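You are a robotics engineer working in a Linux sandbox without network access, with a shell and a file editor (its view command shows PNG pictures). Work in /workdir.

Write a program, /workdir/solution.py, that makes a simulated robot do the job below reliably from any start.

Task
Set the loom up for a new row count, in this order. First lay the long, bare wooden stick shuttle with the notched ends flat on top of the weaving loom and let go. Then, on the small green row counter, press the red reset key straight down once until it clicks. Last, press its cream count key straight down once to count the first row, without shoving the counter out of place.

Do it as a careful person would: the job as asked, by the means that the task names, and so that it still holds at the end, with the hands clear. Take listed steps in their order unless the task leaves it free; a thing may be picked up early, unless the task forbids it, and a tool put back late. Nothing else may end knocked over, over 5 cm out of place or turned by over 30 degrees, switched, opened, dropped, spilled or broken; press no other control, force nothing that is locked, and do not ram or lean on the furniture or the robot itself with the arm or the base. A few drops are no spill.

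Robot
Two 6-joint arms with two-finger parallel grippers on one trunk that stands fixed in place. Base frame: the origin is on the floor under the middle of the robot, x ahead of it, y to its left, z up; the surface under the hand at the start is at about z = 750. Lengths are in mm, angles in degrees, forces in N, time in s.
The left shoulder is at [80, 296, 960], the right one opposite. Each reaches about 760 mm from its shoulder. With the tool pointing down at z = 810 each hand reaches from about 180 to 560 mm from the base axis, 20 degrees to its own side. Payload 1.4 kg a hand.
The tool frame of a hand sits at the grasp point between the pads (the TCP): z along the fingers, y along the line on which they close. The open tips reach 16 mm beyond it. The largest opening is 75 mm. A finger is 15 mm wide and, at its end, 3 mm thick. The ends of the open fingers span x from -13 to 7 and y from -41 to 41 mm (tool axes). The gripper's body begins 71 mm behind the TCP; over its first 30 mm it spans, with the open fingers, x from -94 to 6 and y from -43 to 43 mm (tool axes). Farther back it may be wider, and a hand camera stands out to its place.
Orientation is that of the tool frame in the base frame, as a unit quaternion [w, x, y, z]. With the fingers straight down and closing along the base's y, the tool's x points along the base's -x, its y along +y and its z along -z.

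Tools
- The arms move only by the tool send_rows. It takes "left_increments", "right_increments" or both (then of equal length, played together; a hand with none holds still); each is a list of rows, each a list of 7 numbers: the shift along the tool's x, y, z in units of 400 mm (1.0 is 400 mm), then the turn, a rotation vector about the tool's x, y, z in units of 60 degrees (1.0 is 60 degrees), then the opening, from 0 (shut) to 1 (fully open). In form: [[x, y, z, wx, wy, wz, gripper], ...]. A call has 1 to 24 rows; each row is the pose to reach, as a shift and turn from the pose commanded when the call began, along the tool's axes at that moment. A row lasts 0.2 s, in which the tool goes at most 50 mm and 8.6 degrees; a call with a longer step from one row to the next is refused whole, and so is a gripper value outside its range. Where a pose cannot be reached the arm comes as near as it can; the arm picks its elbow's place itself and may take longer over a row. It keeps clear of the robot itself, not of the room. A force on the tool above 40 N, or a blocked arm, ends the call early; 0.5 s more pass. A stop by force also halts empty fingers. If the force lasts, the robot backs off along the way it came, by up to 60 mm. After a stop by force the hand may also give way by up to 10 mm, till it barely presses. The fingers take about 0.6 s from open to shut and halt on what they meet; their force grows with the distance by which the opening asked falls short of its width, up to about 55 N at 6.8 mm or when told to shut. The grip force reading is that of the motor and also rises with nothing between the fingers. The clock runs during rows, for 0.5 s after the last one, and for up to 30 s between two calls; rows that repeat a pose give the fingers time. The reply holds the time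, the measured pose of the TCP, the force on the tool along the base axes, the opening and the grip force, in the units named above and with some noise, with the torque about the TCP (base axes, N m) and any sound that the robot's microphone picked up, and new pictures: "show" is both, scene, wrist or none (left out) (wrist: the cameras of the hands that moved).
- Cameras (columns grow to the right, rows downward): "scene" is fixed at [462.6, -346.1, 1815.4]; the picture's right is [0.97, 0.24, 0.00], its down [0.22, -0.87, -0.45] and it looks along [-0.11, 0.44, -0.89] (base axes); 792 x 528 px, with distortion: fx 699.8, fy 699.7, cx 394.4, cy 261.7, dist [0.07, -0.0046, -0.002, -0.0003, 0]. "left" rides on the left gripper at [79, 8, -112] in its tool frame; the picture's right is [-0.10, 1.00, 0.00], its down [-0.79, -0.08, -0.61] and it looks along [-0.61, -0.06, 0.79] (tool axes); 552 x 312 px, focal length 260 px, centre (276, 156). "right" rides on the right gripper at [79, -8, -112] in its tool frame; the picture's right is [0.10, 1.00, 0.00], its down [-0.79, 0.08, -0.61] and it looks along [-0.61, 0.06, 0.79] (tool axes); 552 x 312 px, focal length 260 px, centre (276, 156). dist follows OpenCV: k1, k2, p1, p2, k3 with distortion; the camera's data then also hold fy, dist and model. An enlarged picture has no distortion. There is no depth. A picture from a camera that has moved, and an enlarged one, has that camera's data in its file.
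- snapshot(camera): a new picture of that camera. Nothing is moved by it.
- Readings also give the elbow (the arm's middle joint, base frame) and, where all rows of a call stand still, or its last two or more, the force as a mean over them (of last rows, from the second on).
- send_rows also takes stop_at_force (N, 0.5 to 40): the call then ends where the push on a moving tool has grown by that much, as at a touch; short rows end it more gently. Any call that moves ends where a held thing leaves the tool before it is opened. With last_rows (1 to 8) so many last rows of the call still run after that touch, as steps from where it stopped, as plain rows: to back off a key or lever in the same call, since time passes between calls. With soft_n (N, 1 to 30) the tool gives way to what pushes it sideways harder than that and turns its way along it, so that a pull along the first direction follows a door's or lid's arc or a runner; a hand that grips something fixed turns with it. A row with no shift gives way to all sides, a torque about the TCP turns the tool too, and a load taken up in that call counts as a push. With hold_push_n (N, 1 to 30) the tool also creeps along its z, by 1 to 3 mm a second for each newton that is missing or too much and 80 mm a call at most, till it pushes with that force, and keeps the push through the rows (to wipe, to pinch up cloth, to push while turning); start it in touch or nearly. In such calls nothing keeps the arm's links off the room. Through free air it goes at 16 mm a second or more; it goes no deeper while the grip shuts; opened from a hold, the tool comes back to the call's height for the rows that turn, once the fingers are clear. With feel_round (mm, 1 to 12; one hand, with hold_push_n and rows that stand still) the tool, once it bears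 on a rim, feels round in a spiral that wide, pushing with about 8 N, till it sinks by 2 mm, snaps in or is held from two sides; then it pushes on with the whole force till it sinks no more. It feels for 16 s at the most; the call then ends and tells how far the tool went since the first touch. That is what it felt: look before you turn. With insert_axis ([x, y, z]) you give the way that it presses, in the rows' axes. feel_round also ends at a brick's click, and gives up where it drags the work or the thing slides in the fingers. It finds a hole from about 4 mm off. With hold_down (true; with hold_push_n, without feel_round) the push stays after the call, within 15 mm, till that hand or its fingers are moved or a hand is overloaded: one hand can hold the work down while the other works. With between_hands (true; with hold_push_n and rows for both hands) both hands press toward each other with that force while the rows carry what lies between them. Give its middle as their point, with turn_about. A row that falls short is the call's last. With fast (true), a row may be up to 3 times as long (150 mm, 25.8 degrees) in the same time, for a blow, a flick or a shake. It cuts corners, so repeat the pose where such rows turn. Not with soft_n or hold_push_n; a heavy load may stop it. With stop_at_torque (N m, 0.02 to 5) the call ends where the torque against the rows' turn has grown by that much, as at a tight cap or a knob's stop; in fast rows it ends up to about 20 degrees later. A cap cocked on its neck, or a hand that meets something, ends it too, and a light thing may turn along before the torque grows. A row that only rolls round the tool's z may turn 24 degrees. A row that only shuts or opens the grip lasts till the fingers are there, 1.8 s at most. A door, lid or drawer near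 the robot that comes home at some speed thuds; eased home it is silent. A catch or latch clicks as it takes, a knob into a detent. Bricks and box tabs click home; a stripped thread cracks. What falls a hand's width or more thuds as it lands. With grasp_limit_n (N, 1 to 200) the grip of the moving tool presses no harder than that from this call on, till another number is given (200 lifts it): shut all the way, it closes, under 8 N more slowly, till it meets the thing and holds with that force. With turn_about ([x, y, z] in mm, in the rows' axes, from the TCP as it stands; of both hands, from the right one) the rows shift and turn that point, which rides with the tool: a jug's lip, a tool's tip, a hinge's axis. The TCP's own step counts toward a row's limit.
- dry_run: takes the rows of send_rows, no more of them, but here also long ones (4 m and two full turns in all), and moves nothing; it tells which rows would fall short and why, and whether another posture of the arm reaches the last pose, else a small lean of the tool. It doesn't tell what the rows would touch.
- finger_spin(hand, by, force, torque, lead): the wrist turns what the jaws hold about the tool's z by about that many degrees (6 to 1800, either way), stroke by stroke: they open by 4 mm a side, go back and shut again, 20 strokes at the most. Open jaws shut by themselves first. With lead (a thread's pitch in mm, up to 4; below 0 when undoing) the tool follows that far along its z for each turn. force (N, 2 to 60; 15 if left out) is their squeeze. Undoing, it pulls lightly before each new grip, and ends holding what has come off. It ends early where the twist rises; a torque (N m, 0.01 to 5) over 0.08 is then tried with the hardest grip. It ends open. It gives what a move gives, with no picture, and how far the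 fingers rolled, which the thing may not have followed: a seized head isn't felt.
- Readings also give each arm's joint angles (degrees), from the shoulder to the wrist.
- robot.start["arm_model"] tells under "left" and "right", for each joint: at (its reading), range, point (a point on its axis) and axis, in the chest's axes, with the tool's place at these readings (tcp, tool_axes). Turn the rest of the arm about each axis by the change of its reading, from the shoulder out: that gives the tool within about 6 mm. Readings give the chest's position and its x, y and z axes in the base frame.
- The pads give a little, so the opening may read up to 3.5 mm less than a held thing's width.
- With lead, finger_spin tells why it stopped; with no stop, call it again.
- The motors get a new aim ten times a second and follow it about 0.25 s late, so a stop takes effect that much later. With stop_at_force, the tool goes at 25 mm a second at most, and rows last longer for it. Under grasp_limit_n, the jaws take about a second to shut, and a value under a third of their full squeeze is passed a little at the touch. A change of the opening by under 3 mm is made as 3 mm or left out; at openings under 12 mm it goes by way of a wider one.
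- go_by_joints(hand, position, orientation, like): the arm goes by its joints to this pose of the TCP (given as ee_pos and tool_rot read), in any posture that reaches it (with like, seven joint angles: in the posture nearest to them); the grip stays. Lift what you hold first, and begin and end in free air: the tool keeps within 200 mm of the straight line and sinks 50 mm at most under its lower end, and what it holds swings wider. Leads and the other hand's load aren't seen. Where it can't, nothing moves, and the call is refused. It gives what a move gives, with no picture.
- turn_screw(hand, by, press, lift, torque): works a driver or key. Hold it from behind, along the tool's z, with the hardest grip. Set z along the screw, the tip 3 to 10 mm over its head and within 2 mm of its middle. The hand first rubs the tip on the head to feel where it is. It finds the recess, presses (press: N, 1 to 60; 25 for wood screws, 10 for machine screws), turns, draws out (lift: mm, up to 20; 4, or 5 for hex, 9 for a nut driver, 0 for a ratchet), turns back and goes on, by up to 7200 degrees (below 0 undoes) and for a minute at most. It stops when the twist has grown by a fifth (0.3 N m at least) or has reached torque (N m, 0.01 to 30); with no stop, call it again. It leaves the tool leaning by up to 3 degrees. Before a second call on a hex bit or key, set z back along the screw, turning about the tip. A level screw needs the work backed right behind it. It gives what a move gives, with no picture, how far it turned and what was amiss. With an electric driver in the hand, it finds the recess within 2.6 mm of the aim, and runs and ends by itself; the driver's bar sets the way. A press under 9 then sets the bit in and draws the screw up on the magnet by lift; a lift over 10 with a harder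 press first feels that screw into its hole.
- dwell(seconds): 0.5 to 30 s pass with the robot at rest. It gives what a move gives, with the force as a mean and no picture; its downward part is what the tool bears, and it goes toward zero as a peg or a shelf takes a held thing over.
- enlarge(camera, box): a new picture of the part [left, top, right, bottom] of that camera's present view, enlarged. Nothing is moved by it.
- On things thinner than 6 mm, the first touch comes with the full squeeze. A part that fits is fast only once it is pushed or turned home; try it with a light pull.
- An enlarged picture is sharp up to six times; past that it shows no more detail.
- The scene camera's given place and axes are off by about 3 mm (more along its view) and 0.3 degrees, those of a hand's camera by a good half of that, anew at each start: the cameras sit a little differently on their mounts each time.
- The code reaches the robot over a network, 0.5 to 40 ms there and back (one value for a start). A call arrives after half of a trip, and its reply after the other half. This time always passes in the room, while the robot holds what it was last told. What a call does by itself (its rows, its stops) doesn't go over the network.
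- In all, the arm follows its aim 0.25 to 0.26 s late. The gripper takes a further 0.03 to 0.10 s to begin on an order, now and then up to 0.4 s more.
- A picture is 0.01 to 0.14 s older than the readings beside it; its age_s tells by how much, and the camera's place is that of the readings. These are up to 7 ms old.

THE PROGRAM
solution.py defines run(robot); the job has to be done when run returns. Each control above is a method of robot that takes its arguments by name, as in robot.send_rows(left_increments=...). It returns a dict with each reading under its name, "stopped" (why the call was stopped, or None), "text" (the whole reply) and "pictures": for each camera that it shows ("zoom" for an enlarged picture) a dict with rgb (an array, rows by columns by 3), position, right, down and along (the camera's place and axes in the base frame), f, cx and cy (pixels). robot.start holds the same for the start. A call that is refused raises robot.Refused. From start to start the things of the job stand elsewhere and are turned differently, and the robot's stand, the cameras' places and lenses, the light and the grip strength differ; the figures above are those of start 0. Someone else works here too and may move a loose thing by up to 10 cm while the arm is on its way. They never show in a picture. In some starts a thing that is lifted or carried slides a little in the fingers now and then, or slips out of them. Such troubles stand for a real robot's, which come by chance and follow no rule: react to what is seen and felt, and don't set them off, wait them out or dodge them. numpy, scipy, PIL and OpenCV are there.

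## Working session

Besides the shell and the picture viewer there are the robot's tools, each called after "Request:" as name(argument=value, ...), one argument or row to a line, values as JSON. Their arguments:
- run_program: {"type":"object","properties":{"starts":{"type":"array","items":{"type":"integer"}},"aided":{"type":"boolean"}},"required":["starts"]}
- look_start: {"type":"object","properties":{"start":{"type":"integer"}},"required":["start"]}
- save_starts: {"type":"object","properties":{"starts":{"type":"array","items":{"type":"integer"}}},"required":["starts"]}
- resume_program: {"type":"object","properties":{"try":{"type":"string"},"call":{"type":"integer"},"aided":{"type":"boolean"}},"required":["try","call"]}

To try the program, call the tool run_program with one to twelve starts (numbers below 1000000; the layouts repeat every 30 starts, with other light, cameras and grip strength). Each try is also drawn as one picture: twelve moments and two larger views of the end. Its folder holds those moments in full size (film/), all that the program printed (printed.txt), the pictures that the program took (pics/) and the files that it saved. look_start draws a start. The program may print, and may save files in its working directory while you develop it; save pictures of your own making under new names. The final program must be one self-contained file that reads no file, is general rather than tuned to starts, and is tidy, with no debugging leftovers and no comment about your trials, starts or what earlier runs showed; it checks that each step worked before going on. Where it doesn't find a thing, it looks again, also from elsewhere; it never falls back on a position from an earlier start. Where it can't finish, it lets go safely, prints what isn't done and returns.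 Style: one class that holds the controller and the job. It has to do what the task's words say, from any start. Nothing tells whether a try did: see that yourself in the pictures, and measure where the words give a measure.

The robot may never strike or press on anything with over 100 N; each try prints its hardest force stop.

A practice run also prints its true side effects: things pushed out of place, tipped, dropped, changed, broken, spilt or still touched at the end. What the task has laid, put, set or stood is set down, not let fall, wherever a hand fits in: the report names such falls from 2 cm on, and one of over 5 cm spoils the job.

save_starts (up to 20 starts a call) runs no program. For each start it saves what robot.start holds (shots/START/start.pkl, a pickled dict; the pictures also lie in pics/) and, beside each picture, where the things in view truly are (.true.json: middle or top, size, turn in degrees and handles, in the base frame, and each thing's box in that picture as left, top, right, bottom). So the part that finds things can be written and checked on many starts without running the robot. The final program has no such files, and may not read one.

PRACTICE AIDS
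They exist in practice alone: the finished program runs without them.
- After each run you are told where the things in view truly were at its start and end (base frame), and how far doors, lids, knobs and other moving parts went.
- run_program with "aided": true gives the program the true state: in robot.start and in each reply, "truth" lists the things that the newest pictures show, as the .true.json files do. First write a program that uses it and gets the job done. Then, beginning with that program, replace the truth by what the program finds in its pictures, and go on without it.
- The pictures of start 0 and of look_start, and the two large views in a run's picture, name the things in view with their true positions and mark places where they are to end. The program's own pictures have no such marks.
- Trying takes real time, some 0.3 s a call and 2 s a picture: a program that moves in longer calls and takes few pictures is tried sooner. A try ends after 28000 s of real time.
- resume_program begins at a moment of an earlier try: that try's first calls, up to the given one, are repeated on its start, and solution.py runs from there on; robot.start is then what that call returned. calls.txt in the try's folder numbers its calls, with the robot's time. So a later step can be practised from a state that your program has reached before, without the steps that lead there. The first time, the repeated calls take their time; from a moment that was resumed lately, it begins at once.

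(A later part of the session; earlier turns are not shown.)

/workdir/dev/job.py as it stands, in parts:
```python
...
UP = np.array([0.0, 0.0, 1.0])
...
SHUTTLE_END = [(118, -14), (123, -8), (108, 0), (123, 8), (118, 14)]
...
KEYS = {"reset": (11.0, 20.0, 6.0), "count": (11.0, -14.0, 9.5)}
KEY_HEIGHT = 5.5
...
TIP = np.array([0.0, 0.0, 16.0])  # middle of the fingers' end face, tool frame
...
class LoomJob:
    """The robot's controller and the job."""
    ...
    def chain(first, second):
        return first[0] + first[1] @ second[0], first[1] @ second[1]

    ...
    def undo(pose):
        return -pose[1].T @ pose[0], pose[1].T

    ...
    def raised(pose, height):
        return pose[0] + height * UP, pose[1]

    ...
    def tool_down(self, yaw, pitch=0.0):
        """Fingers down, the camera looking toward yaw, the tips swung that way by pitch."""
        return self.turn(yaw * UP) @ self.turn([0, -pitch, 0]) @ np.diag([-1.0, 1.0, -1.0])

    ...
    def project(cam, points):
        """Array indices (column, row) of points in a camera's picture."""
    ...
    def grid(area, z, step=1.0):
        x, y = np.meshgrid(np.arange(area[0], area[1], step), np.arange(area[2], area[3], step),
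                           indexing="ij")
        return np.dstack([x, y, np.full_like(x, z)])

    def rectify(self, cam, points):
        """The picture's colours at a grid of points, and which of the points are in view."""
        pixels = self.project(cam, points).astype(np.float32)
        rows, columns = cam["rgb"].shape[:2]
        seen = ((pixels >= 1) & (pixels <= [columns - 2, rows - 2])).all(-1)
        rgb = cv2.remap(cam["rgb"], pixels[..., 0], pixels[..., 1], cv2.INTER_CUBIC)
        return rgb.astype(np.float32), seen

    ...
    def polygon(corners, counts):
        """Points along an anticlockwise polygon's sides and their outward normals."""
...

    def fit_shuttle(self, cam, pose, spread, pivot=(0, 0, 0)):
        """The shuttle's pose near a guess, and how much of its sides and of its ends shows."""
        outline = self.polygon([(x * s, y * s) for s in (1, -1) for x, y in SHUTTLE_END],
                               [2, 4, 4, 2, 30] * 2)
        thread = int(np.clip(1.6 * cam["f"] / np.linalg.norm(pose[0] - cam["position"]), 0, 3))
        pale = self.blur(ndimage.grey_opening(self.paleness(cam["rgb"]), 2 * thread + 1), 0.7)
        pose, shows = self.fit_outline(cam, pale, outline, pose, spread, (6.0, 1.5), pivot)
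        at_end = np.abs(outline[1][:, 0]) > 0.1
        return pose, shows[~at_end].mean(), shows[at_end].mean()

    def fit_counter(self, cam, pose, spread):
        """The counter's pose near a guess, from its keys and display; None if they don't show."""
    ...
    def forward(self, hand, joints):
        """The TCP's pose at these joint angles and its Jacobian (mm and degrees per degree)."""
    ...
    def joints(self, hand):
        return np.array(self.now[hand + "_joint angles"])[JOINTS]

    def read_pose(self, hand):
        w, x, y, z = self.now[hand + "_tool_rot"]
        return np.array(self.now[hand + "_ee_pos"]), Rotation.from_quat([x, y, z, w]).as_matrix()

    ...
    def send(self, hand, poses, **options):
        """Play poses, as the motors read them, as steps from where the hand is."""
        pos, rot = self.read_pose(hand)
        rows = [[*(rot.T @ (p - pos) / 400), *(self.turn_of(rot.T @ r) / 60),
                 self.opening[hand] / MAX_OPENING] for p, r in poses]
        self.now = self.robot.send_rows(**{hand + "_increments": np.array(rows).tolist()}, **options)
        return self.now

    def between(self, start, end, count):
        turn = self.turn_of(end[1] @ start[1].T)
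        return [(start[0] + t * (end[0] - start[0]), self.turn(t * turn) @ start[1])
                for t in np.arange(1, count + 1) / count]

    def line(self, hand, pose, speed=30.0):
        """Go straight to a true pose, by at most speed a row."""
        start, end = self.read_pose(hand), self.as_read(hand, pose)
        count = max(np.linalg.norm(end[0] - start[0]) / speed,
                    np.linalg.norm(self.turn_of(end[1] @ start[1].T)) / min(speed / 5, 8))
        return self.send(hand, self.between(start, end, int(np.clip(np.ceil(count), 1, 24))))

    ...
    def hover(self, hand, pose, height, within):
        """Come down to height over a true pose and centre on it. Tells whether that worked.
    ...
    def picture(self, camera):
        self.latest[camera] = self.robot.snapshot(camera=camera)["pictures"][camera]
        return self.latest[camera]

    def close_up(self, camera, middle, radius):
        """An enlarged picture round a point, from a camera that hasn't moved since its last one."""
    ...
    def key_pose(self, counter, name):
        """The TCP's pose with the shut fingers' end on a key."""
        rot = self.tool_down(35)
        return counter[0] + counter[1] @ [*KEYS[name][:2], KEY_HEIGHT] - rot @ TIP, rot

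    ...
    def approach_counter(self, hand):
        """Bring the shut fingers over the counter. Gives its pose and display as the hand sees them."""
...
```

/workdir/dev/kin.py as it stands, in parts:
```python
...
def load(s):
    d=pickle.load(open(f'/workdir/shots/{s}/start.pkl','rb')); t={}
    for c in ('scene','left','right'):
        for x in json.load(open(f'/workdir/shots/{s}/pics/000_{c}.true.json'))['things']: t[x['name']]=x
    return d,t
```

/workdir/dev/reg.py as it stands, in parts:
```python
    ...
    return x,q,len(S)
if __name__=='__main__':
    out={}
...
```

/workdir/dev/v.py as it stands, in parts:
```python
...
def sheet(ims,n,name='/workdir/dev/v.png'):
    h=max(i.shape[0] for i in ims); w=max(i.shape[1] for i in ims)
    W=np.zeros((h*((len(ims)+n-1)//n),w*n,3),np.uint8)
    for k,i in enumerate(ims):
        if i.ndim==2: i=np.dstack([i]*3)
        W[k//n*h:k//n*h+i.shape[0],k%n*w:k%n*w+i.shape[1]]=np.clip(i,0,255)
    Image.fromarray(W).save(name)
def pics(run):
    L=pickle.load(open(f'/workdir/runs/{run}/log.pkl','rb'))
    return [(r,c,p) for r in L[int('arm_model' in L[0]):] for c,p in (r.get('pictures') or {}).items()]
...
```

View /workdir/dev/v.png

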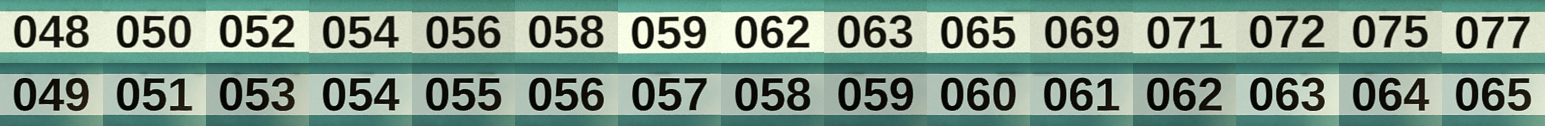

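```bash
cd /workdir/dev && cat > dig.py <<'E'
from v import *
import glob
from scipy import ndimage
def cells(im):
    g=im[...,1].astype(np.float32); m=g<0.6*ndimage.maximum_filter(g,(1,25))
    lab,_=ndimage.label(m); out=[]
    for i,(r,c) in enumerate(ndimage.find_objects(lab),1):
        h,w=(r.stop-r.start)*.35,(c.stop-c.start)*.35
        if 7<h<13.5 and w<10: out.append((c.start,cv2.resize(np.float32(lab[r,c]==i),(12,18),interpolation=cv2.INTER_AREA).ravel()))
    return [x for _,x in sorted(out,key=lambda t:t[0])]
T=[];Y=[]
for d,labs in (('011_start0','048 050 052 054 056 058 059 062 063 065 069 071 072 075 077'),('011_start2','049 051 053 054 055 056 057 058 059 060 061 062 063 064 065')):
    for r,l in zip(pickle.load(open(f'/workdir/runs/{d}/rec.pkl','rb')),labs.split()):
        c=cells(r[6])
        if len(c)==3: T+=c; Y+=list(l)
T=np.array(T)
def read(im):
    c=cells(im)
    return int(''.join(Y[np.square(T-x).sum(1).argmin()] for x in c)) if len(c)==3 else None
E
cat > e2.py <<'E'


import pickle
def run(robot):
    j = LoomJob(robot); hand = 'right'; rec = []
    counter, _ = j.approach_counter(hand)
    shoulder = np.array(robot.start["arm_model"][hand]["point"][0])
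    def disp():
        j.picture(hand); z = j.close_up(hand, counter[0], 42)
        c1 = j.fit_counter(z, counter, [2.5, 2.5, 2.5, 0.3, 0.3, 1.5]) or counter
        return c1, j.rectify(z, j.grid((-24, -2, -18, 18), 0, .35) @ c1[1].T + c1[0])[0]
    def by_joints(dq):
        q = j.joints(hand); return j.chain(j.read_pose(hand), j.chain(j.undo(j.forward(hand, q)[0]), j.forward(hand, q + dq)[0]))
    def sh(dz):
        jac = j.forward(hand, j.joints(hand))[1]; return by_joints(np.array([0, dz / jac[2, 1], 0, 0, 0, 0]))
    for var in VARS:
        pose = j.key_pose(counter, 'count')
        j.line(hand, j.raised(pose, 38)); j.hover(hand, pose, 9, 1.5)
        gap = j.gap(hand, pose); pos, rot = j.read_pose(hand)
        out = np.r_[(pos - shoulder)[:2], 0]; out /= np.linalg.norm(out)
        kind, n, over, lift = var
        if kind == 'str': rows = j.between((pos, rot), (pos - (gap + over) * UP, rot), n)
        if kind == 'sh':
            j.hover(hand, pose, 4, 1.5); gap = j.gap(hand, pose); pos, rot = j.read_pose(hand)
            rows = j.between((pos, rot), sh(-(gap + over)), n)
        r1 = j.send(hand, rows); p1, rot = j.read_pose(hand)
        _, d1 = disp()
        if lift == 'sh': rows = [sh(40), sh(60)]
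        else: rows = [(p1 + 48 * UP + lift * out, rot), (p1 + 60 * UP + lift * out, rot)]
        r2 = j.send(hand, rows); p2 = j.read_pose(hand)[0]
        counter, d2 = disp()
        rec.append((var, gap, p1 - pos, r1[hand + '_wrist_force'], r1.get('heard'), d1, p2 - p1, r2.get('heard'), d2, counter[0]))
    pickle.dump(rec, open('rec.pkl', 'wb'))
VARS = [('str', 3, 12, 'sh'), ('str', 10, 12, 'sh'), ('str', 1, 12, 'sh'), ('sh', 2, 12, 'sh'), ('sh', 8, 12, 'sh'), ('str', 3, 12, 7)] * 5
E
cat job.py e2.py > ../solution.py
cat > t6.py <<'E'
from dig import *
for d in sorted(glob.glob(f'/workdir/runs/{sys.argv[1]}')):
    R=pickle.load(open(d+'/rec.pkl','rb')); print(d); last=47; S={}; c0=None
    for var,gap,dp,F,h1,d1,dl,h2,d2,c in R:
        a,b=read(d1),read(d2)
        S.setdefault(var,[]).append((f"{None if a is None or last is None else a-last}+{None if a is None or b is None else b-a}",np.r_[dp[:2],dp[2]+gap,F,dl,(c-c0)[:2] if c0 is not None else [0,0]])); last=b; c0=c
    for k,v in S.items(): print(k,' '.join(x[0] for x in v),np.mean([x[1] for x in v],0).round(1).tolist())
E
```

```text
(no output)
```

Request:
run_program(
  starts=[0],
  aided=true,
)

```text
start 0: the program ran to its end; ended at 262 s after 356 calls; force stops 2, the hardest at 40 N; side effects: none; picture: runs/012_start0/film.png
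truly, at the start (base frame, mm): long stick shuttle middle [574.0, -32.0, 753.0], turned -180.0 degrees; weaving loom middle [494.0, 294.0, 763.0], turned -14.0 degrees; row counter reset key middle [301.0, -10.0, 771.0], slid to -0.0 (shut 0.0, open 2.0); row counter count key middle [301.0, -44.0, 771.0], slid to -0.0 (shut 0.0, open 2.0); yellow weft yarn middle [353.0, 199.0, 766.0]; yellow weft yarn middle [352.0, 200.0, 766.0]; yellow weft yarn middle [330.0, 195.0, 768.0]; yellow weft yarn middle [327.0, 196.0, 768.0]; yellow weft yarn middle [341.0, 211.0, 759.0]; yellow weft yarn middle [338.0, 215.0, 758.0]; white weft yarn middle [385.0, 155.0, 757.0]; white weft yarn middle [383.0, 154.0, 757.0]; copper weaving needle middle [413.0, 107.0, 752.0], turned 6.0 degrees; warp thread middle [550.0, 212.0, 773.0]; warp thread middle [551.0, 217.0, 773.0]; warp thread middle [553.0, 223.0, 773.0]
truly, at the end (base frame, mm): long stick shuttle middle [574.0, -32.0, 753.0], turned -180.0 degrees; weaving loom middle [494.0, 294.0, 763.0], turned -14.0 degrees; row counter reset key middle [301.0, 7.0, 771.0], slid to -0.0 (shut 0.0, open 2.0); row counter count key middle [301.0, -27.0, 771.0], slid to -0.0 (shut 0.0, open 2.0); row counter middle [290.0, -12.0, 759.0], turned 90.0 degrees; copper weaving needle middle [326.0, 105.0, 753.0], turned -87.0 degrees; copper weaving needle middle [413.0, 107.0, 752.0], turned 6.0 degrees; small shuttle with yellow yarn middle [330.0, -200.0, 755.0], turned -178.0 degrees; white weft yarn middle [383.0, 154.0, 757.0]; white weft yarn middle [385.0, 155.0, 757.0]; cloth beam wing nut middle [236.0, 179.0, 764.0], turned to 0.0 degrees (shut 0.0, open 180.0); thin cream skein middle [300.0, 637.0, 763.0]; yellow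 weft yarn middle [330.0, 195.0, 768.0]; yellow weft yarn middle [327.0, 196.0, 768.0]; small green yarn ball middle [351.0, 573.0, 764.0]; yellow weft yarn middle [353.0, 199.0, 766.0]
truly, parts that move: row counter reset key slides from 0 (shut) to 2 (open) mm: -0 at the start, -0 to -0 on the way, -0 at the end; row counter count key slides from 0 (shut) to 2 (open) mm: -0 at the start, -0 to 1.5 on the way, -0 at the end; kitchen scale tare button slides from 0 (shut) to 2 (open) mm: -0 at the start, -0 to -0 on the way, -0 at the end; cloth beam wing nut turns from 0 (shut) to 180 (open) degrees: 0 at the start, 0 to 0 on the way, 0 at the end
```

```bash
cd /workdir/dev && python3 t6.py '012_*'
```

```text
/workdir/runs/012_start0
('str', 3, 12, 'sh') 2+0 1+0 1+0 2+0 1+1 [0.9, 1.2, -1.2, -0.6, -1.2, 6.8, 14.9, 14.6, 44.1, 1.2, 1.3]
('str', 10, 12, 'sh') 1+1 1+1 1+0 1+2 1+2 [1.0, 0.9, -1.7, -0.1, 0.0, 6.9, 15.0, 14.3, 44.4, 0.8, 1.1]
('str', 1, 12, 'sh') 2+0 2+0 2+0 1+0 2+1 [1.1, 1.5, -1.7, -0.4, -0.7, 5.8, 14.5, 14.5, 46.9, 0.4, 0.9]
('sh', 2, 12, 'sh') 2+0 7+0 2+0 2+0 2+0 [-2.3, -1.7, -2.0, -1.8, -1.8, 5.0, 14.0, 13.7, 47.3, -1.1, 0.4]
('sh', 8, 12, 'sh') 2+0 1+0 2+0 2+0 1+0 [-1.6, -1.1, -1.9, -0.3, -0.6, 6.1, 12.7, 12.2, 44.7, -0.5, 0.2]
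('str', 3, 12, 7) 1+0 1+0 1+1 1+1 1+1 [0.4, 0.7, -1.7, -0.3, -0.3, 7.2, 0.1, -0.3, 39.8, -1.1, -0.5]
```

```bash
cd /workdir/dev && grep -n -i -E "force|stop" ../runs/012_start0/calls.txt | head; sed -n 1,24p ../runs/012_start0/calls.txt | cut -c1-150; python3 - <<'E'
from v import *
import glob
f=sorted(glob.glob('/workdir/runs/012_start0/pics/*zoom.png'))
ims=[np.array(Image.open(x).convert('RGB')) for x in f[2:14:2]]
sheet(ims,3)
E
```

```text
1 2.8 s send_rows
2 4.4 s send_rows
3 4.5 s snapshot
4 6.9 s enlarge
5 11.8 s send_rows
6 11.8 s snapshot
7 16.0 s snapshot
8 16.0 s enlarge
9 17.5 s send_rows
10 18.4 s send_rows
11 19.4 s send_rows
12 20.1 s send_rows
13 20.9 s send_rows
14 22.0 s send_rows
15 22.0 s snapshot
16 22.1 s enlarge
17 23.4 s send_rows
18 23.4 s snapshot
19 23.4 s enlarge
20 24.8 s send_rows
21 25.9 s send_rows
22 26.9 s send_rows
23 27.6 s send_rows
24 28.3 s send_rows
```

View /workdir/dev/v.png

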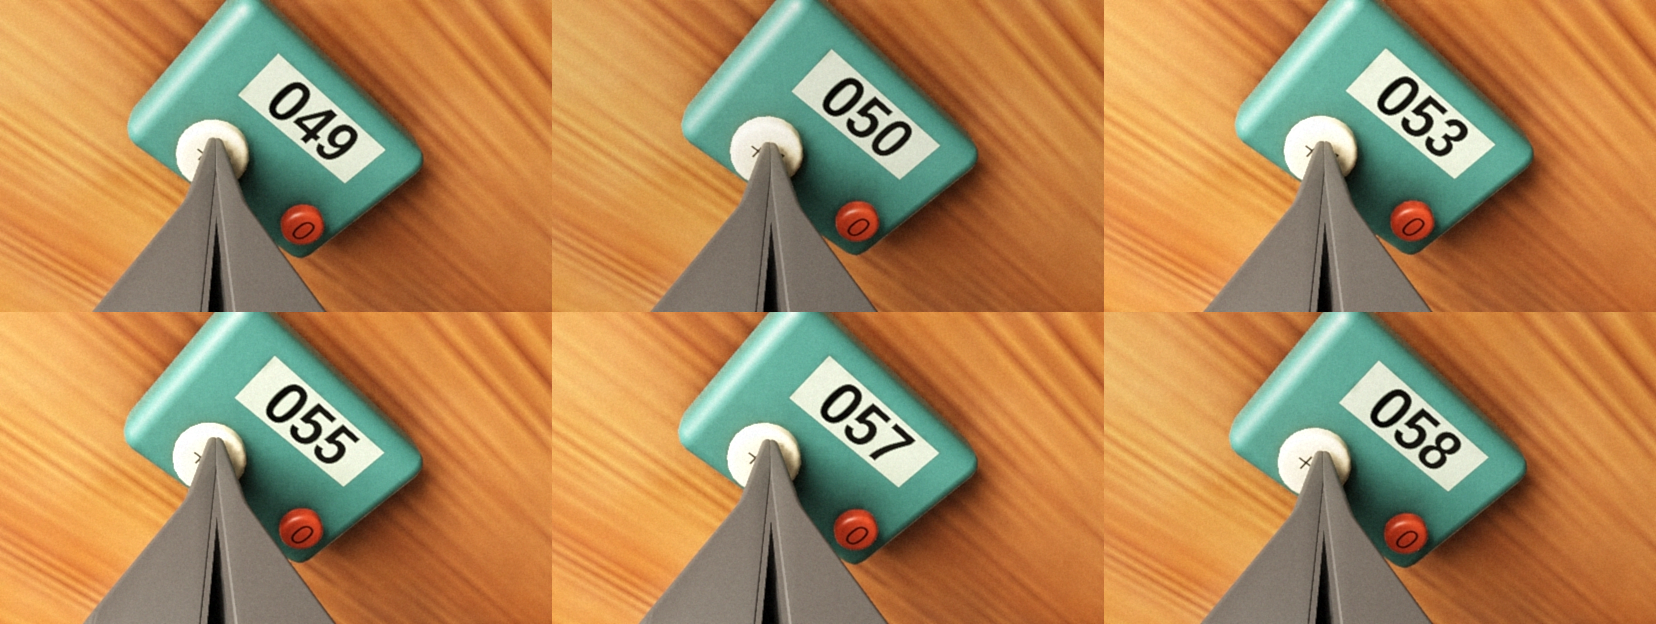

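```bash
cd /workdir/dev && cat > e3h.py <<'E'


import pickle
def run(robot):
    j = LoomJob(robot); hand = 'right'; rec = []
    counter, _ = j.approach_counter(hand)
    shoulder = np.array(robot.start["arm_model"][hand]["point"][0])
    def disp():
        z = j.close_up(hand, counter[0], 48)
        c1 = j.fit_counter(z, counter, [2.5, 2.5, 2.5, 0.3, 0.3, 1.5]) or counter
        return c1, j.rectify(z, j.grid((-24, -2, -18, 18), 0, .35) @ c1[1].T + c1[0])[0]
    for var in VARS:
        v = dict(pitch=0, yaw=35, open=0, n=6, over=10, comp=7, up=48, hold=0, opt={}, reps=6, gap=6); v.update(var)
        rot = j.tool_down(v['yaw'], v['pitch']); j.opening[hand] = v['open']
        def kp():
            tip = TIP + np.array([5.5 * np.sign(v['pitch']), 0, 0]) * 0.6
            return counter[0] + counter[1] @ [*KEYS['count'][:2], KEY_HEIGHT] - rot @ tip, rot
        j.line(hand, j.raised(kp(), 42)); j.hover(hand, kp(), 22, 2)
        j.picture(hand); counter, d0 = disp()
        for rep in range(v['reps']):
            pose = kp(); j.hover(hand, pose, v['gap'], 1.5)
            gap = j.gap(hand, pose); pos, r = j.read_pose(hand)
            out = np.r_[(pos - shoulder)[:2], 0]; out /= np.linalg.norm(out)
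            bottom = pos - (gap + v['over']) * UP
            r1 = j.send(hand, j.between((pos, r), (bottom, r), v['n']), **v['opt']); p1, r = j.read_pose(hand)
            if v['hold']: robot.dwell(seconds=v['hold'])
            j.latest[hand] = {**j.latest[hand]}; j.picture(hand); _, d1 = disp()
            top = p1 + v['up'] * UP + v['comp'] * out
            r2 = j.send(hand, [(top, r), (top, r), (top - 12 * UP - v['comp'] * out / 2, r), (top - 22 * UP - v['comp'] * out, r)])
            j.picture(hand); c1, d2 = disp()
            rec.append((str(var), gap, p1 - pos, r1[hand + '_wrist_force'], d0, d1, d2, (c1[0] - counter[0])[:2], r1['stopped'] or r2['stopped'], r1.get('heard'), r2.get('heard')))
            counter, d0 = c1, d2
    pickle.dump(rec, open('rec.pkl', 'wb'))
E
cat > e3v.py <<'E'
VARS = [dict(hold=8, reps=3), dict(), dict(pitch=12), dict(pitch=-12), dict(open=5), dict(yaw=-10), dict(pitch=25), dict(over=22, n=12)]
E
cat job.py e3h.py e3v.py > ../solution.py
cat > t6.py <<'E'
from dig import *
for d in sorted(glob.glob(f'/workdir/runs/{sys.argv[1]}')):
    R=pickle.load(open(d+'/rec.pkl','rb')); print(d); S={}
    for var,gap,dp,F,d0,d1,d2,dc,st,h1,h2 in R:
        z,a,b=read(d0),read(d1),read(d2)
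        S.setdefault(var,[]).append((f"{'?' if a is None or z is None else a-z}+{'?' if a is None or b is None else b-a}"+('!' if st else ''),np.r_[dp[:2],dp[2]+gap,F[2],dc]))
    for k,v in S.items(): print(k,' '.join(x[0] for x in v),np.mean([x[1] for x in v],0).round(1).tolist())
E
```

```text
(no output)
```

Request:
run_program(
  starts=[0],
  aided=true,
)

```text
start 0: the program ran to its end; ended at 356 s after 459 calls; force stops 0; side effects: row counter was pushed out of place; picture: runs/013_start0/film.png
truly, at the start (base frame, mm): long stick shuttle middle [574.0, -32.0, 753.0], turned -180.0 degrees; weaving loom middle [494.0, 294.0, 763.0], turned -14.0 degrees; row counter reset key middle [301.0, -10.0, 771.0], slid to -0.0 (shut 0.0, open 2.0); row counter count key middle [301.0, -44.0, 771.0], slid to -0.0 (shut 0.0, open 2.0); yellow weft yarn middle [353.0, 199.0, 766.0]; yellow weft yarn middle [352.0, 200.0, 766.0]; yellow weft yarn middle [330.0, 195.0, 768.0]; yellow weft yarn middle [327.0, 196.0, 768.0]; yellow weft yarn middle [341.0, 211.0, 759.0]; yellow weft yarn middle [338.0, 215.0, 758.0]; white weft yarn middle [385.0, 155.0, 757.0]; white weft yarn middle [383.0, 154.0, 757.0]; copper weaving needle middle [413.0, 107.0, 752.0], turned 6.0 degrees; warp thread middle [550.0, 212.0, 773.0]; warp thread middle [551.0, 217.0, 773.0]; warp thread middle [553.0, 223.0, 773.0]
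truly, at the end (base frame, mm): long stick shuttle middle [574.0, -32.0, 753.0], turned -180.0 degrees; weaving loom middle [494.0, 294.0, 763.0], turned -14.0 degrees; row counter reset key middle [325.0, 37.0, 771.0], slid to -0.0 (shut 0.0, open 2.0); row counter count key middle [325.0, 3.0, 771.0], slid to -0.0 (shut 0.0, open 2.0); row counter middle [314.0, 17.0, 759.0], turned 90.0 degrees; copper weaving needle middle [326.0, 105.0, 753.0], turned -87.0 degrees; copper weaving needle middle [413.0, 107.0, 752.0], turned 6.0 degrees; white weft yarn middle [383.0, 154.0, 757.0]; white weft yarn middle [385.0, 155.0, 757.0]; yellow weft yarn middle [330.0, 195.0, 768.0]; yellow weft yarn middle [327.0, 196.0, 768.0]; yellow weft yarn middle [353.0, 199.0, 766.0]; cloth beam wing nut middle [236.0, 179.0, 764.0], turned to 0.0 degrees (shut 0.0, open 180.0); yellow weft yarn middle [352.0, 200.0, 766.0]; yellow weft yarn middle [341.0, 211.0, 759.0]; small shuttle with yellow yarn middle [330.0, -200.0, 755.0], turned -178.0 degrees
truly, parts that move: row counter reset key slides from 0 (shut) to 2 (open) mm: -0 at the start, -0 to -0 on the way, -0 at the end; row counter count key slides from 0 (shut) to 2 (open) mm: -0 at the start, -0 to 1.5 on the way, -0 at the end; kitchen scale tare button slides from 0 (shut) to 2 (open) mm: -0 at the start, -0 to -0 on the way, -0 at the end; cloth beam wing nut turns from 0 (shut) to 180 (open) degrees: 0 at the start, 0 to 0 on the way, 0 at the end
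```

```bash
cd /workdir/dev && python3 t6.py '013_*'
```

```text
/workdir/runs/013_start0
{'hold': 8, 'reps': 3} 2+0 1+1 1+0 [1.4, 1.8, -0.5, 5.8, -0.5, 0.0]
{} 1+1 1+0 1+0 1+0 1+1 1+0 [0.8, 0.9, 0.1, 6.7, -0.4, -0.0]
{'pitch': 12} 1+0 1+0 1+0 1+0 1+0 1+0 [0.1, 0.2, 0.7, 9.0, -0.2, 0.0]
{'pitch': -12} 1+0 1+0 1+0 1+0 1+0 1+0 [1.0, 1.0, 0.7, 4.8, -0.4, 0.1]
{'open': 5} 1+0 1+0 1+0 1+0 1+0 1+1 [0.7, 1.1, 0.6, 6.4, -0.2, 0.0]
{'yaw': -10} 1+0 1+0 1+0 1+0 1+0 1+0 [0.1, 0.2, 0.6, 7.8, -0.4, 0.4]
{'pitch': 25} 23+-21 ?+? 719+-717 217+-214 ?+? 4+0 [6.3, 7.0, 1.0, 6.6, 5.3, 7.8]
{'over': 22, 'n': 12} 1+0 1+0 1+0 1+0 1+0 1+0 [1.8, 2.1, -1.0, 8.7, -0.2, 0.4]
```

```bash
cd /workdir/dev && sed -i 's/            j.latest\[hand\] = {\*\*j.latest\[hand\]}; j.picture(hand); _, d1 = disp()/            d1 = d0/' e3h.py && cat > e3v.py <<'E'
VARS = [dict(pitch=p, reps=6) for p in (0, 6, 12, -6, -12)] * 3
E
cat job.py e3h.py e3v.py > ../solution.py
cat > t6.py <<'E'
from dig import *
for d in sorted(glob.glob(f'/workdir/runs/{sys.argv[1]}')):
    R=pickle.load(open(d+'/rec.pkl','rb')); print(d); S={}
    for var,gap,dp,F,d0,d1,d2,dc,st,h1,h2 in R:
        z,b=read(d0),read(d2)
        S.setdefault(var,[]).append((f"{'?' if b is None or z is None else b-z}"+('!' if st else '')+("'" if h2 else ''),np.r_[dp[:2],dp[2]+gap,F[2],dc]))
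    for k,v in S.items(): print(k,' '.join(x[0] for x in v),np.mean([x[1] for x in v],0).round(1).tolist())
E
```

```text
(no output)
```

Request:
run_program(
  starts=[0,6],
  aided=true,
)

```text
start 0: the program ran to its end; ended at 580 s after 728 calls; force stops 0; side effects: none; picture: runs/014_start0/film.png
truly, at the start (base frame, mm): long stick shuttle middle [574.0, -32.0, 753.0], turned -180.0 degrees; weaving loom middle [494.0, 294.0, 763.0], turned -14.0 degrees; row counter reset key middle [301.0, -10.0, 771.0], slid to -0.0 (shut 0.0, open 2.0); row counter count key middle [301.0, -44.0, 771.0], slid to -0.0 (shut 0.0, open 2.0); yellow weft yarn middle [353.0, 199.0, 766.0]; yellow weft yarn middle [352.0, 200.0, 766.0]; yellow weft yarn middle [330.0, 195.0, 768.0]; yellow weft yarn middle [327.0, 196.0, 768.0]; yellow weft yarn middle [341.0, 211.0, 759.0]; yellow weft yarn middle [338.0, 215.0, 758.0]; white weft yarn middle [385.0, 155.0, 757.0]; white weft yarn middle [383.0, 154.0, 757.0]; copper weaving needle middle [413.0, 107.0, 752.0], turned 6.0 degrees; warp thread middle [550.0, 212.0, 773.0]; warp thread middle [551.0, 217.0, 773.0]; warp thread middle [553.0, 223.0, 773.0]
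truly, at the end (base frame, mm): long stick shuttle middle [574.0, -32.0, 753.0], turned -180.0 degrees; weaving loom middle [494.0, 294.0, 763.0], turned -14.0 degrees; row counter reset key middle [285.0, -12.0, 771.0], slid to -0.0 (shut 0.0, open 2.0); row counter count key middle [281.0, -45.0, 771.0], slid to -0.0 (shut 0.0, open 2.0); row counter middle [272.0, -30.0, 759.0], turned 83.0 degrees; copper weaving needle middle [326.0, 105.0, 753.0], turned -87.0 degrees; small shuttle with yellow yarn middle [330.0, -200.0, 755.0], turned -178.0 degrees; copper weaving needle middle [413.0, 107.0, 752.0], turned 6.0 degrees; small shuttle with white yarn middle [342.0, -252.0, 755.0], turned -174.0 degrees; white weft yarn middle [383.0, 154.0, 757.0]; thin cream skein middle [300.0, 637.0, 763.0]; white weft yarn middle [385.0, 155.0, 757.0]; cloth beam wing nut middle [236.0, 179.0, 764.0], turned to 0.0 degrees (shut 0.0, open 180.0); small green yarn ball middle [351.0, 573.0, 764.0]; speckled white skein middle [269.0, 701.0, 771.0]; long silver weaving needle middle [510.0, -125.0, 752.0], turned 90.0 degrees
truly, parts that move: row counter reset key slides from 0 (shut) to 2 (open) mm: -0 at the start, -0 to -0 on the way, -0 at the end; row counter count key slides from 0 (shut) to 2 (open) mm: -0 at the start, -0 to 1.5 on the way, -0 at the end; kitchen scale tare button slides from 0 (shut) to 2 (open) mm: -0 at the start, -0 to -0 on the way, -0 at the end; cloth beam wing nut turns from 0 (shut) to 180 (open) degrees: 0 at the start, 0 to 0 on the way, 0 at the end

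start 6: the program ran to its end; ended at 550 s after 677 calls; force stops 0; side effects: none; picture: runs/014_start6/film.png
truly, at the start (base frame, mm): long stick shuttle middle [415.0, -51.0, 753.0], turned 10.0 degrees; weaving loom middle [444.0, 244.0, 763.0], turned -14.0 degrees; row counter reset key middle [251.0, -60.0, 771.0], slid to -0.0 (shut 0.0, open 2.0); row counter count key middle [251.0, -94.0, 771.0], slid to -0.0 (shut 0.0, open 2.0); long silver weaving needle middle [460.0, -175.0, 752.0], turned 90.0 degrees; small shuttle with yellow yarn middle [280.0, -250.0, 755.0], turned -178.0 degrees; row counter middle [240.0, -80.0, 759.0], turned 90.0 degrees; yellow weft yarn middle [277.0, 146.0, 768.0]; yellow weft yarn middle [280.0, 145.0, 768.0]; small shuttle with white yarn middle [292.0, -302.0, 755.0], turned -174.0 degrees; yellow weft yarn middle [303.0, 149.0, 766.0]; yellow weft yarn middle [302.0, 150.0, 766.0]; cloth beam wing nut middle [186.0, 129.0, 764.0], turned to 0.0 degrees (shut 0.0, open 180.0); yellow weft yarn middle [291.0, 161.0, 759.0]; yellow weft yarn middle [288.0, 165.0, 758.0]; white weft yarn middle [333.0, 104.0, 757.0]
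truly, at the end (base frame, mm): long stick shuttle middle [415.0, -51.0, 753.0], turned 10.0 degrees; weaving loom middle [444.0, 244.0, 763.0], turned -14.0 degrees; row counter reset key middle [219.0, -89.0, 771.0], slid to -0.0 (shut 0.0, open 2.0); row counter count key middle [209.0, -121.0, 771.0], slid to -0.0 (shut 0.0, open 2.0); row counter middle [203.0, -105.0, 759.0], turned 74.0 degrees; small shuttle with yellow yarn middle [280.0, -250.0, 755.0], turned -178.0 degrees; copper weaving needle middle [276.0, 55.0, 753.0], turned -87.0 degrees; small shuttle with white yarn middle [292.0, -302.0, 755.0], turned -174.0 degrees; thin cream skein middle [251.0, 587.0, 763.0]; small green yarn ball middle [301.0, 522.0, 764.0]; speckled white skein middle [219.0, 651.0, 771.0]; white skein middle [353.0, 568.0, 769.0]; pale green skein middle [263.0, 660.0, 766.0]; copper weaving needle middle [363.0, 57.0, 752.0], turned 6.0 degrees; small shuttle with beige yarn middle [304.0, -354.0, 755.0], turned -170.0 degrees; cloth beam wing nut middle [186.0, 129.0, 764.0], turned to 0.0 degrees (shut 0.0, open 180.0)
truly, parts that move: row counter reset key slides from 0 (shut) to 2 (open) mm: -0 at the start, -0 to -0 on the way, -0 at the end; row counter count key slides from 0 (shut) to 2 (open) mm: -0 at the start, -0 to 1.5 on the way, -0 at the end; cloth beam wing nut turns from 0 (shut) to 180 (open) degrees: 0 at the start, 0 to 0 on the way, 0 at the end; kitchen scale tare button slides from 0 (shut) to 2 (open) mm: -0 at the start, -0 to -0 on the way, -0 at the end
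```

```bash
cd /workdir/dev && python3 t6.py '014_*'
```

```text
/workdir/runs/014_start0
{'pitch': 0, 'reps': 6} 1 1 1 1 1 2 1 1 2' 1 1 1 1 2' 2 1 1 1 [0.5, 0.7, 0.4, 6.9, -0.3, 0.1]
{'pitch': 6, 'reps': 6} 1 1 1 1 1 1 1 1 1 1 1 2 1 1 1 1 1 1 [0.3, 0.4, 0.8, 8.5, -0.1, 0.1]
{'pitch': 12, 'reps': 6} 1 1 1 1 1 1 2 1 1 1 1 1 1 1 1 1 1 1 [0.3, 0.4, 1.1, 9.4, 0.1, -0.0]
{'pitch': -6, 'reps': 6} 1 2 1 1 1 1 1 1 1 1 1 1 1 1 1 1 1 1 [1.3, 1.7, 0.8, 5.8, -0.4, 0.1]
{'pitch': -12, 'reps': 6} 1 1 1 1 1 1 1 1 1 1 2 1 1 1 1 1 1 1 [1.1, 1.5, 1.0, 5.7, -0.5, 0.1]
/workdir/runs/014_start6
{'pitch': 0, 'reps': 6} 1 1 1 1 1 1 1 1 3' 1 1 1 1 2' 1 1 2 2 [0.6, 0.6, -1.4, 9.0, -0.5, -0.2]
{'pitch': 6, 'reps': 6} 1 1 1 1 1 1 1 1 1 1 1 1 1 1 1 1 1 1 [0.6, 0.7, -0.4, 10.9, -0.4, -0.5]
{'pitch': 12, 'reps': 6} 1 1 1 1 1 1 1 1 1 1 1 1 ? ? ? ? ? ? [-0.0, 0.3, 0.0, 14.8, -0.2, -0.2]
{'pitch': -6, 'reps': 6} 1 1 1 1 1 1 1 1 1 1 1 1 1 1 1 1 1 2 [1.0, 0.8, -1.3, 9.0, -0.6, -0.2]
{'pitch': -12, 'reps': 6} 1 1 1 1 1 1 1 1 1 1 1 1 1 1 1 1 1 1 [0.3, 0.5, -1.3, 7.6, -0.5, 0.0]
```

```bash
cd /workdir/dev && python3 - <<'E'
s=open('e3h.py').read()
s=s.replace("            j.picture(hand); c1, d2 = disp()","""            if rep == 0: j.picture(hand)
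            c1, d2 = disp()""")
open('e3h.py','w').write(s)
E
cat > e3v.py <<'E'
VARS = [dict(pitch=9, reps=8, **k) for k in (dict(n=3), dict(n=8), dict(n=22), dict(n=8, open=5))] * 4
E
cat job.py e3h.py e3v.py > ../solution.py
```

```text
(no output)
```

Request:
run_program(
  starts=[0,22],
  aided=true,
)

```text
start 0: the program ran to its end; ended at 892 s after 864 calls; force stops 0; side effects: none; picture: runs/015_start0/film.png
truly, at the start (base frame, mm): long stick shuttle middle [574.0, -32.0, 753.0], turned -180.0 degrees; weaving loom middle [494.0, 294.0, 763.0], turned -14.0 degrees; row counter reset key middle [301.0, -10.0, 771.0], slid to -0.0 (shut 0.0, open 2.0); row counter count key middle [301.0, -44.0, 771.0], slid to -0.0 (shut 0.0, open 2.0); yellow weft yarn middle [353.0, 199.0, 766.0]; yellow weft yarn middle [352.0, 200.0, 766.0]; yellow weft yarn middle [330.0, 195.0, 768.0]; yellow weft yarn middle [327.0, 196.0, 768.0]; yellow weft yarn middle [341.0, 211.0, 759.0]; yellow weft yarn middle [338.0, 215.0, 758.0]; white weft yarn middle [385.0, 155.0, 757.0]; white weft yarn middle [383.0, 154.0, 757.0]; copper weaving needle middle [413.0, 107.0, 752.0], turned 6.0 degrees; warp thread middle [550.0, 212.0, 773.0]; warp thread middle [551.0, 217.0, 773.0]; warp thread middle [553.0, 223.0, 773.0]
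truly, at the end (base frame, mm): long stick shuttle middle [574.0, -32.0, 753.0], turned -180.0 degrees; weaving loom middle [494.0, 294.0, 763.0], turned -14.0 degrees; row counter reset key middle [295.0, -6.0, 771.0], slid to -0.0 (shut 0.0, open 2.0); row counter count key middle [292.0, -40.0, 771.0], slid to -0.0 (shut 0.0, open 2.0); row counter middle [282.0, -25.0, 759.0], turned 85.0 degrees; copper weaving needle middle [326.0, 105.0, 753.0], turned -87.0 degrees; small shuttle with yellow yarn middle [330.0, -200.0, 755.0], turned -178.0 degrees; copper weaving needle middle [413.0, 107.0, 752.0], turned 6.0 degrees; white weft yarn middle [383.0, 154.0, 757.0]; white weft yarn middle [385.0, 155.0, 757.0]; small shuttle with white yarn middle [342.0, -252.0, 755.0], turned -174.0 degrees; thin cream skein middle [300.0, 637.0, 763.0]; cloth beam wing nut middle [236.0, 179.0, 764.0], turned to 0.0 degrees (shut 0.0, open 180.0); small green yarn ball middle [351.0, 573.0, 764.0]; long silver weaving needle middle [510.0, -125.0, 752.0], turned 90.0 degrees; yellow weft yarn middle [330.0, 195.0, 768.0]
truly, parts that move: row counter reset key slides from 0 (shut) to 2 (open) mm: -0 at the start, -0 to -0 on the way, -0 at the end; row counter count key slides from 0 (shut) to 2 (open) mm: -0 at the start, -0 to 1.5 on the way, -0 at the end; kitchen scale tare button slides from 0 (shut) to 2 (open) mm: -0 at the start, -0 to -0 on the way, -0 at the end; cloth beam wing nut turns from 0 (shut) to 180 (open) degrees: 0 at the start, 0 to 0 on the way, 0 at the end

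start 22: the program ran to its end; ended at 893 s after 892 calls; force stops 0; side effects: none; picture: runs/015_start22/film.png
truly, at the start (base frame, mm): long stick shuttle middle [636.0, -55.0, 753.0], turned -3.0 degrees; weaving loom middle [544.0, 244.0, 763.0], turned -14.0 degrees; row counter reset key middle [351.0, -60.0, 771.0], slid to -0.0 (shut 0.0, open 2.0); row counter count key middle [351.0, -94.0, 771.0], slid to -0.0 (shut 0.0, open 2.0); cloth beam wing nut middle [286.0, 129.0, 764.0], turned to 0.0 degrees (shut 0.0, open 180.0); yellow weft yarn middle [377.0, 146.0, 768.0]; yellow weft yarn middle [380.0, 145.0, 768.0]; yellow weft yarn middle [403.0, 149.0, 766.0]; yellow weft yarn middle [402.0, 150.0, 766.0]; yellow weft yarn middle [388.0, 165.0, 758.0]; yellow weft yarn middle [391.0, 161.0, 759.0]; copper weaving needle middle [376.0, 55.0, 753.0], turned -87.0 degrees; white weft yarn middle [433.0, 104.0, 757.0]; white weft yarn middle [435.0, 104.0, 757.0]; kitchen scale middle [390.0, -560.0, 759.0], turned 90.0 degrees; small shuttle with beige yarn middle [404.0, -354.0, 755.0], turned -170.0 degrees
truly, at the end (base frame, mm): long stick shuttle middle [636.0, -55.0, 753.0], turned -3.0 degrees; weaving loom middle [544.0, 244.0, 763.0], turned -14.0 degrees; row counter reset key middle [353.0, -58.0, 771.0], slid to -0.0 (shut 0.0, open 2.0); row counter count key middle [353.0, -92.0, 771.0], slid to -0.0 (shut 0.0, open 2.0); row counter middle [342.0, -78.0, 759.0], turned 90.0 degrees; copper weaving needle middle [376.0, 55.0, 753.0], turned -87.0 degrees; small shuttle with yellow yarn middle [380.0, -250.0, 755.0], turned -178.0 degrees; copper weaving needle middle [463.0, 57.0, 752.0], turned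 6.0 degrees; white weft yarn middle [433.0, 104.0, 757.0]; white weft yarn middle [435.0, 104.0, 757.0]; small shuttle with white yarn middle [392.0, -302.0, 755.0], turned -174.0 degrees; long silver weaving needle middle [560.0, -175.0, 752.0], turned 90.0 degrees; cloth beam wing nut middle [286.0, 129.0, 764.0], turned to 0.0 degrees (shut 0.0, open 180.0); thin cream skein middle [351.0, 587.0, 763.0]; yellow weft yarn middle [380.0, 145.0, 768.0]; yellow weft yarn middle [377.0, 146.0, 768.0]
truly, parts that move: row counter reset key slides from 0 (shut) to 2 (open) mm: -0 at the start, -0 to -0 on the way, -0 at the end; row counter count key slides from 0 (shut) to 2 (open) mm: -0 at the start, -0 to 1.5 on the way, -0 at the end; cloth beam wing nut turns from 0 (shut) to 180 (open) degrees: 0 at the start, 0 to 0 on the way, 0 at the end; kitchen scale tare button slides from 0 (shut) to 2 (open) mm: -0 at the start, -0 to -0 on the way, -0 at the end
```

```bash
cd /workdir/dev && python3 t6.py '015_*'
```

```text
/workdir/runs/015_start0
{'pitch': 9, 'reps': 8, 'n': 3} 1 1 1 1 1 1 1 2 1 1 1 1 1 1 1 1 1 1 1 1 1 1 1 1 1 1 1 1 1 1 3 1 [0.4, 0.4, 1.0, 8.9, -0.0, 0.1]
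{'pitch': 9, 'reps': 8, 'n': 8} 1 1 1 1 1 1 1 1 1 1 1 1 1 1 1 1 1 1 1 1 1 1 1 1 1 1 1 1 1 1 1 1 [0.5, 0.6, 1.4, 9.0, -0.0, -0.0]
{'pitch': 9, 'reps': 8, 'n': 22} 1 1 1 2 1 1 1 1 1 1 1 1 1 1 1 1 1 1 1 1 1 1 1 1 1 1 1 1 1 1 1 1 [0.0, 0.1, 1.5, 9.5, -0.1, -0.1]
{'pitch': 9, 'reps': 8, 'n': 8, 'open': 5} 1 1 1 1 1 1 1 1 1 1 1 2 1 1 1 1 1 1 1 1 1 1 1 1 1 1 1 1 1 1 1 1 [0.3, 0.4, 1.5, 9.1, -0.2, 0.1]
/workdir/runs/015_start22
{'pitch': 9, 'reps': 8, 'n': 3} 1 1 1 1 2 1 2 1 1 1 1 1 1 1 1 1 1 1 1 1 1 1 1 1 1 1 1 1 1 1 1 1 [0.6, 0.8, 0.8, 7.7, 0.1, 0.1]
{'pitch': 9, 'reps': 8, 'n': 8} 1 1 1 1 1 1 1 1 1 1 1 1 1 2 1 1 1 1 1 1 1 1 1 1 1 1 1 1 1 1 1 1 [0.2, 0.2, 0.9, 8.0, -0.1, 0.0]
{'pitch': 9, 'reps': 8, 'n': 22} 1 1 1 1 1 1 1 1 1 1 1 2 1 2 1 1 1 1 1 1 1 1 1 1 1 1 1 1 1 1 1 1 [0.1, 0.2, 1.0, 8.0, 0.0, -0.1]
{'pitch': 9, 'reps': 8, 'n': 8, 'open': 5} 1 1 1 1 1 1 1 1 1 1 1 1 1 1 1 1 1 1 1 1 1 1 1 1 1 1 1 1 1 1 1 1 [0.7, 0.5, 1.0, 7.6, -0.1, -0.0]
```

```bash
cd /workdir/dev && cat > t2.py <<'E'
from v import *
from job import *
class Rb: pass
def show(run,sel,n=2,sc=1.0):
    F=pickle.load(open(f'/workdir/runs/{run}/fits.pkl','rb')); L=pickle.load(open(f'/workdir/runs/{run}/log.pkl','rb'))
    rb=Rb(); rb.start=L[0]; j=LoomJob(rb); ims=[]
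    for name,k,a,r in F:
        if name!='fit_shuttle' or k not in sel: continue
        f=sc*552/a[0]['rgb'].shape[1]; im=cv2.resize(a[0]['rgb'],None,fx=f,fy=f)
        for pose,col in ((a[1],(0,0,255)),(r[0],(0,255,0))):
            P,_=j.polygon([(x * s, y * s) for s in (1, -1) for x, y in SHUTTLE_END],[2, 4, 4, 2, 30] * 2)
            for u in j.project(a[0],P@pose[1].T+pose[0]): cv2.circle(im,tuple(int(v) for v in (u+.5)*f),1,col,-1)
        cv2.putText(im,f'{k} {r[1]:.2f} {r[2]:.2f}',(2,14),0,.5,(0,255,255),1); ims.append(im)
    return ims
if __name__=='__main__':
    sheet(show(sys.argv[1],list(map(int,sys.argv[2:]))),2)
E
grep -E "snapshot left|enlarge" ../runs/010_start28/trace.txt | head -8 | cut -c1-40; python3 t2.py 010_start28 8 9 10 11 12 13 14 15 16
```

```text
    #4 enlarge scene [([450.0, -83.0, 75
    #5 enlarge scene [([450.0, -83.0, 75
    #6 enlarge scene [([450.0, -83.0, 75
    #8 snapshot left [([450.0, -83.0, 75
    #9 enlarge scene [([450.0, -83.0, 75
    #15 snapshot left [([450.0, -83.0, 7
    #16 enlarge scene [([450.0, -83.0, 7
    #21 enlarge scene [([450.0, -83.0, 7
```

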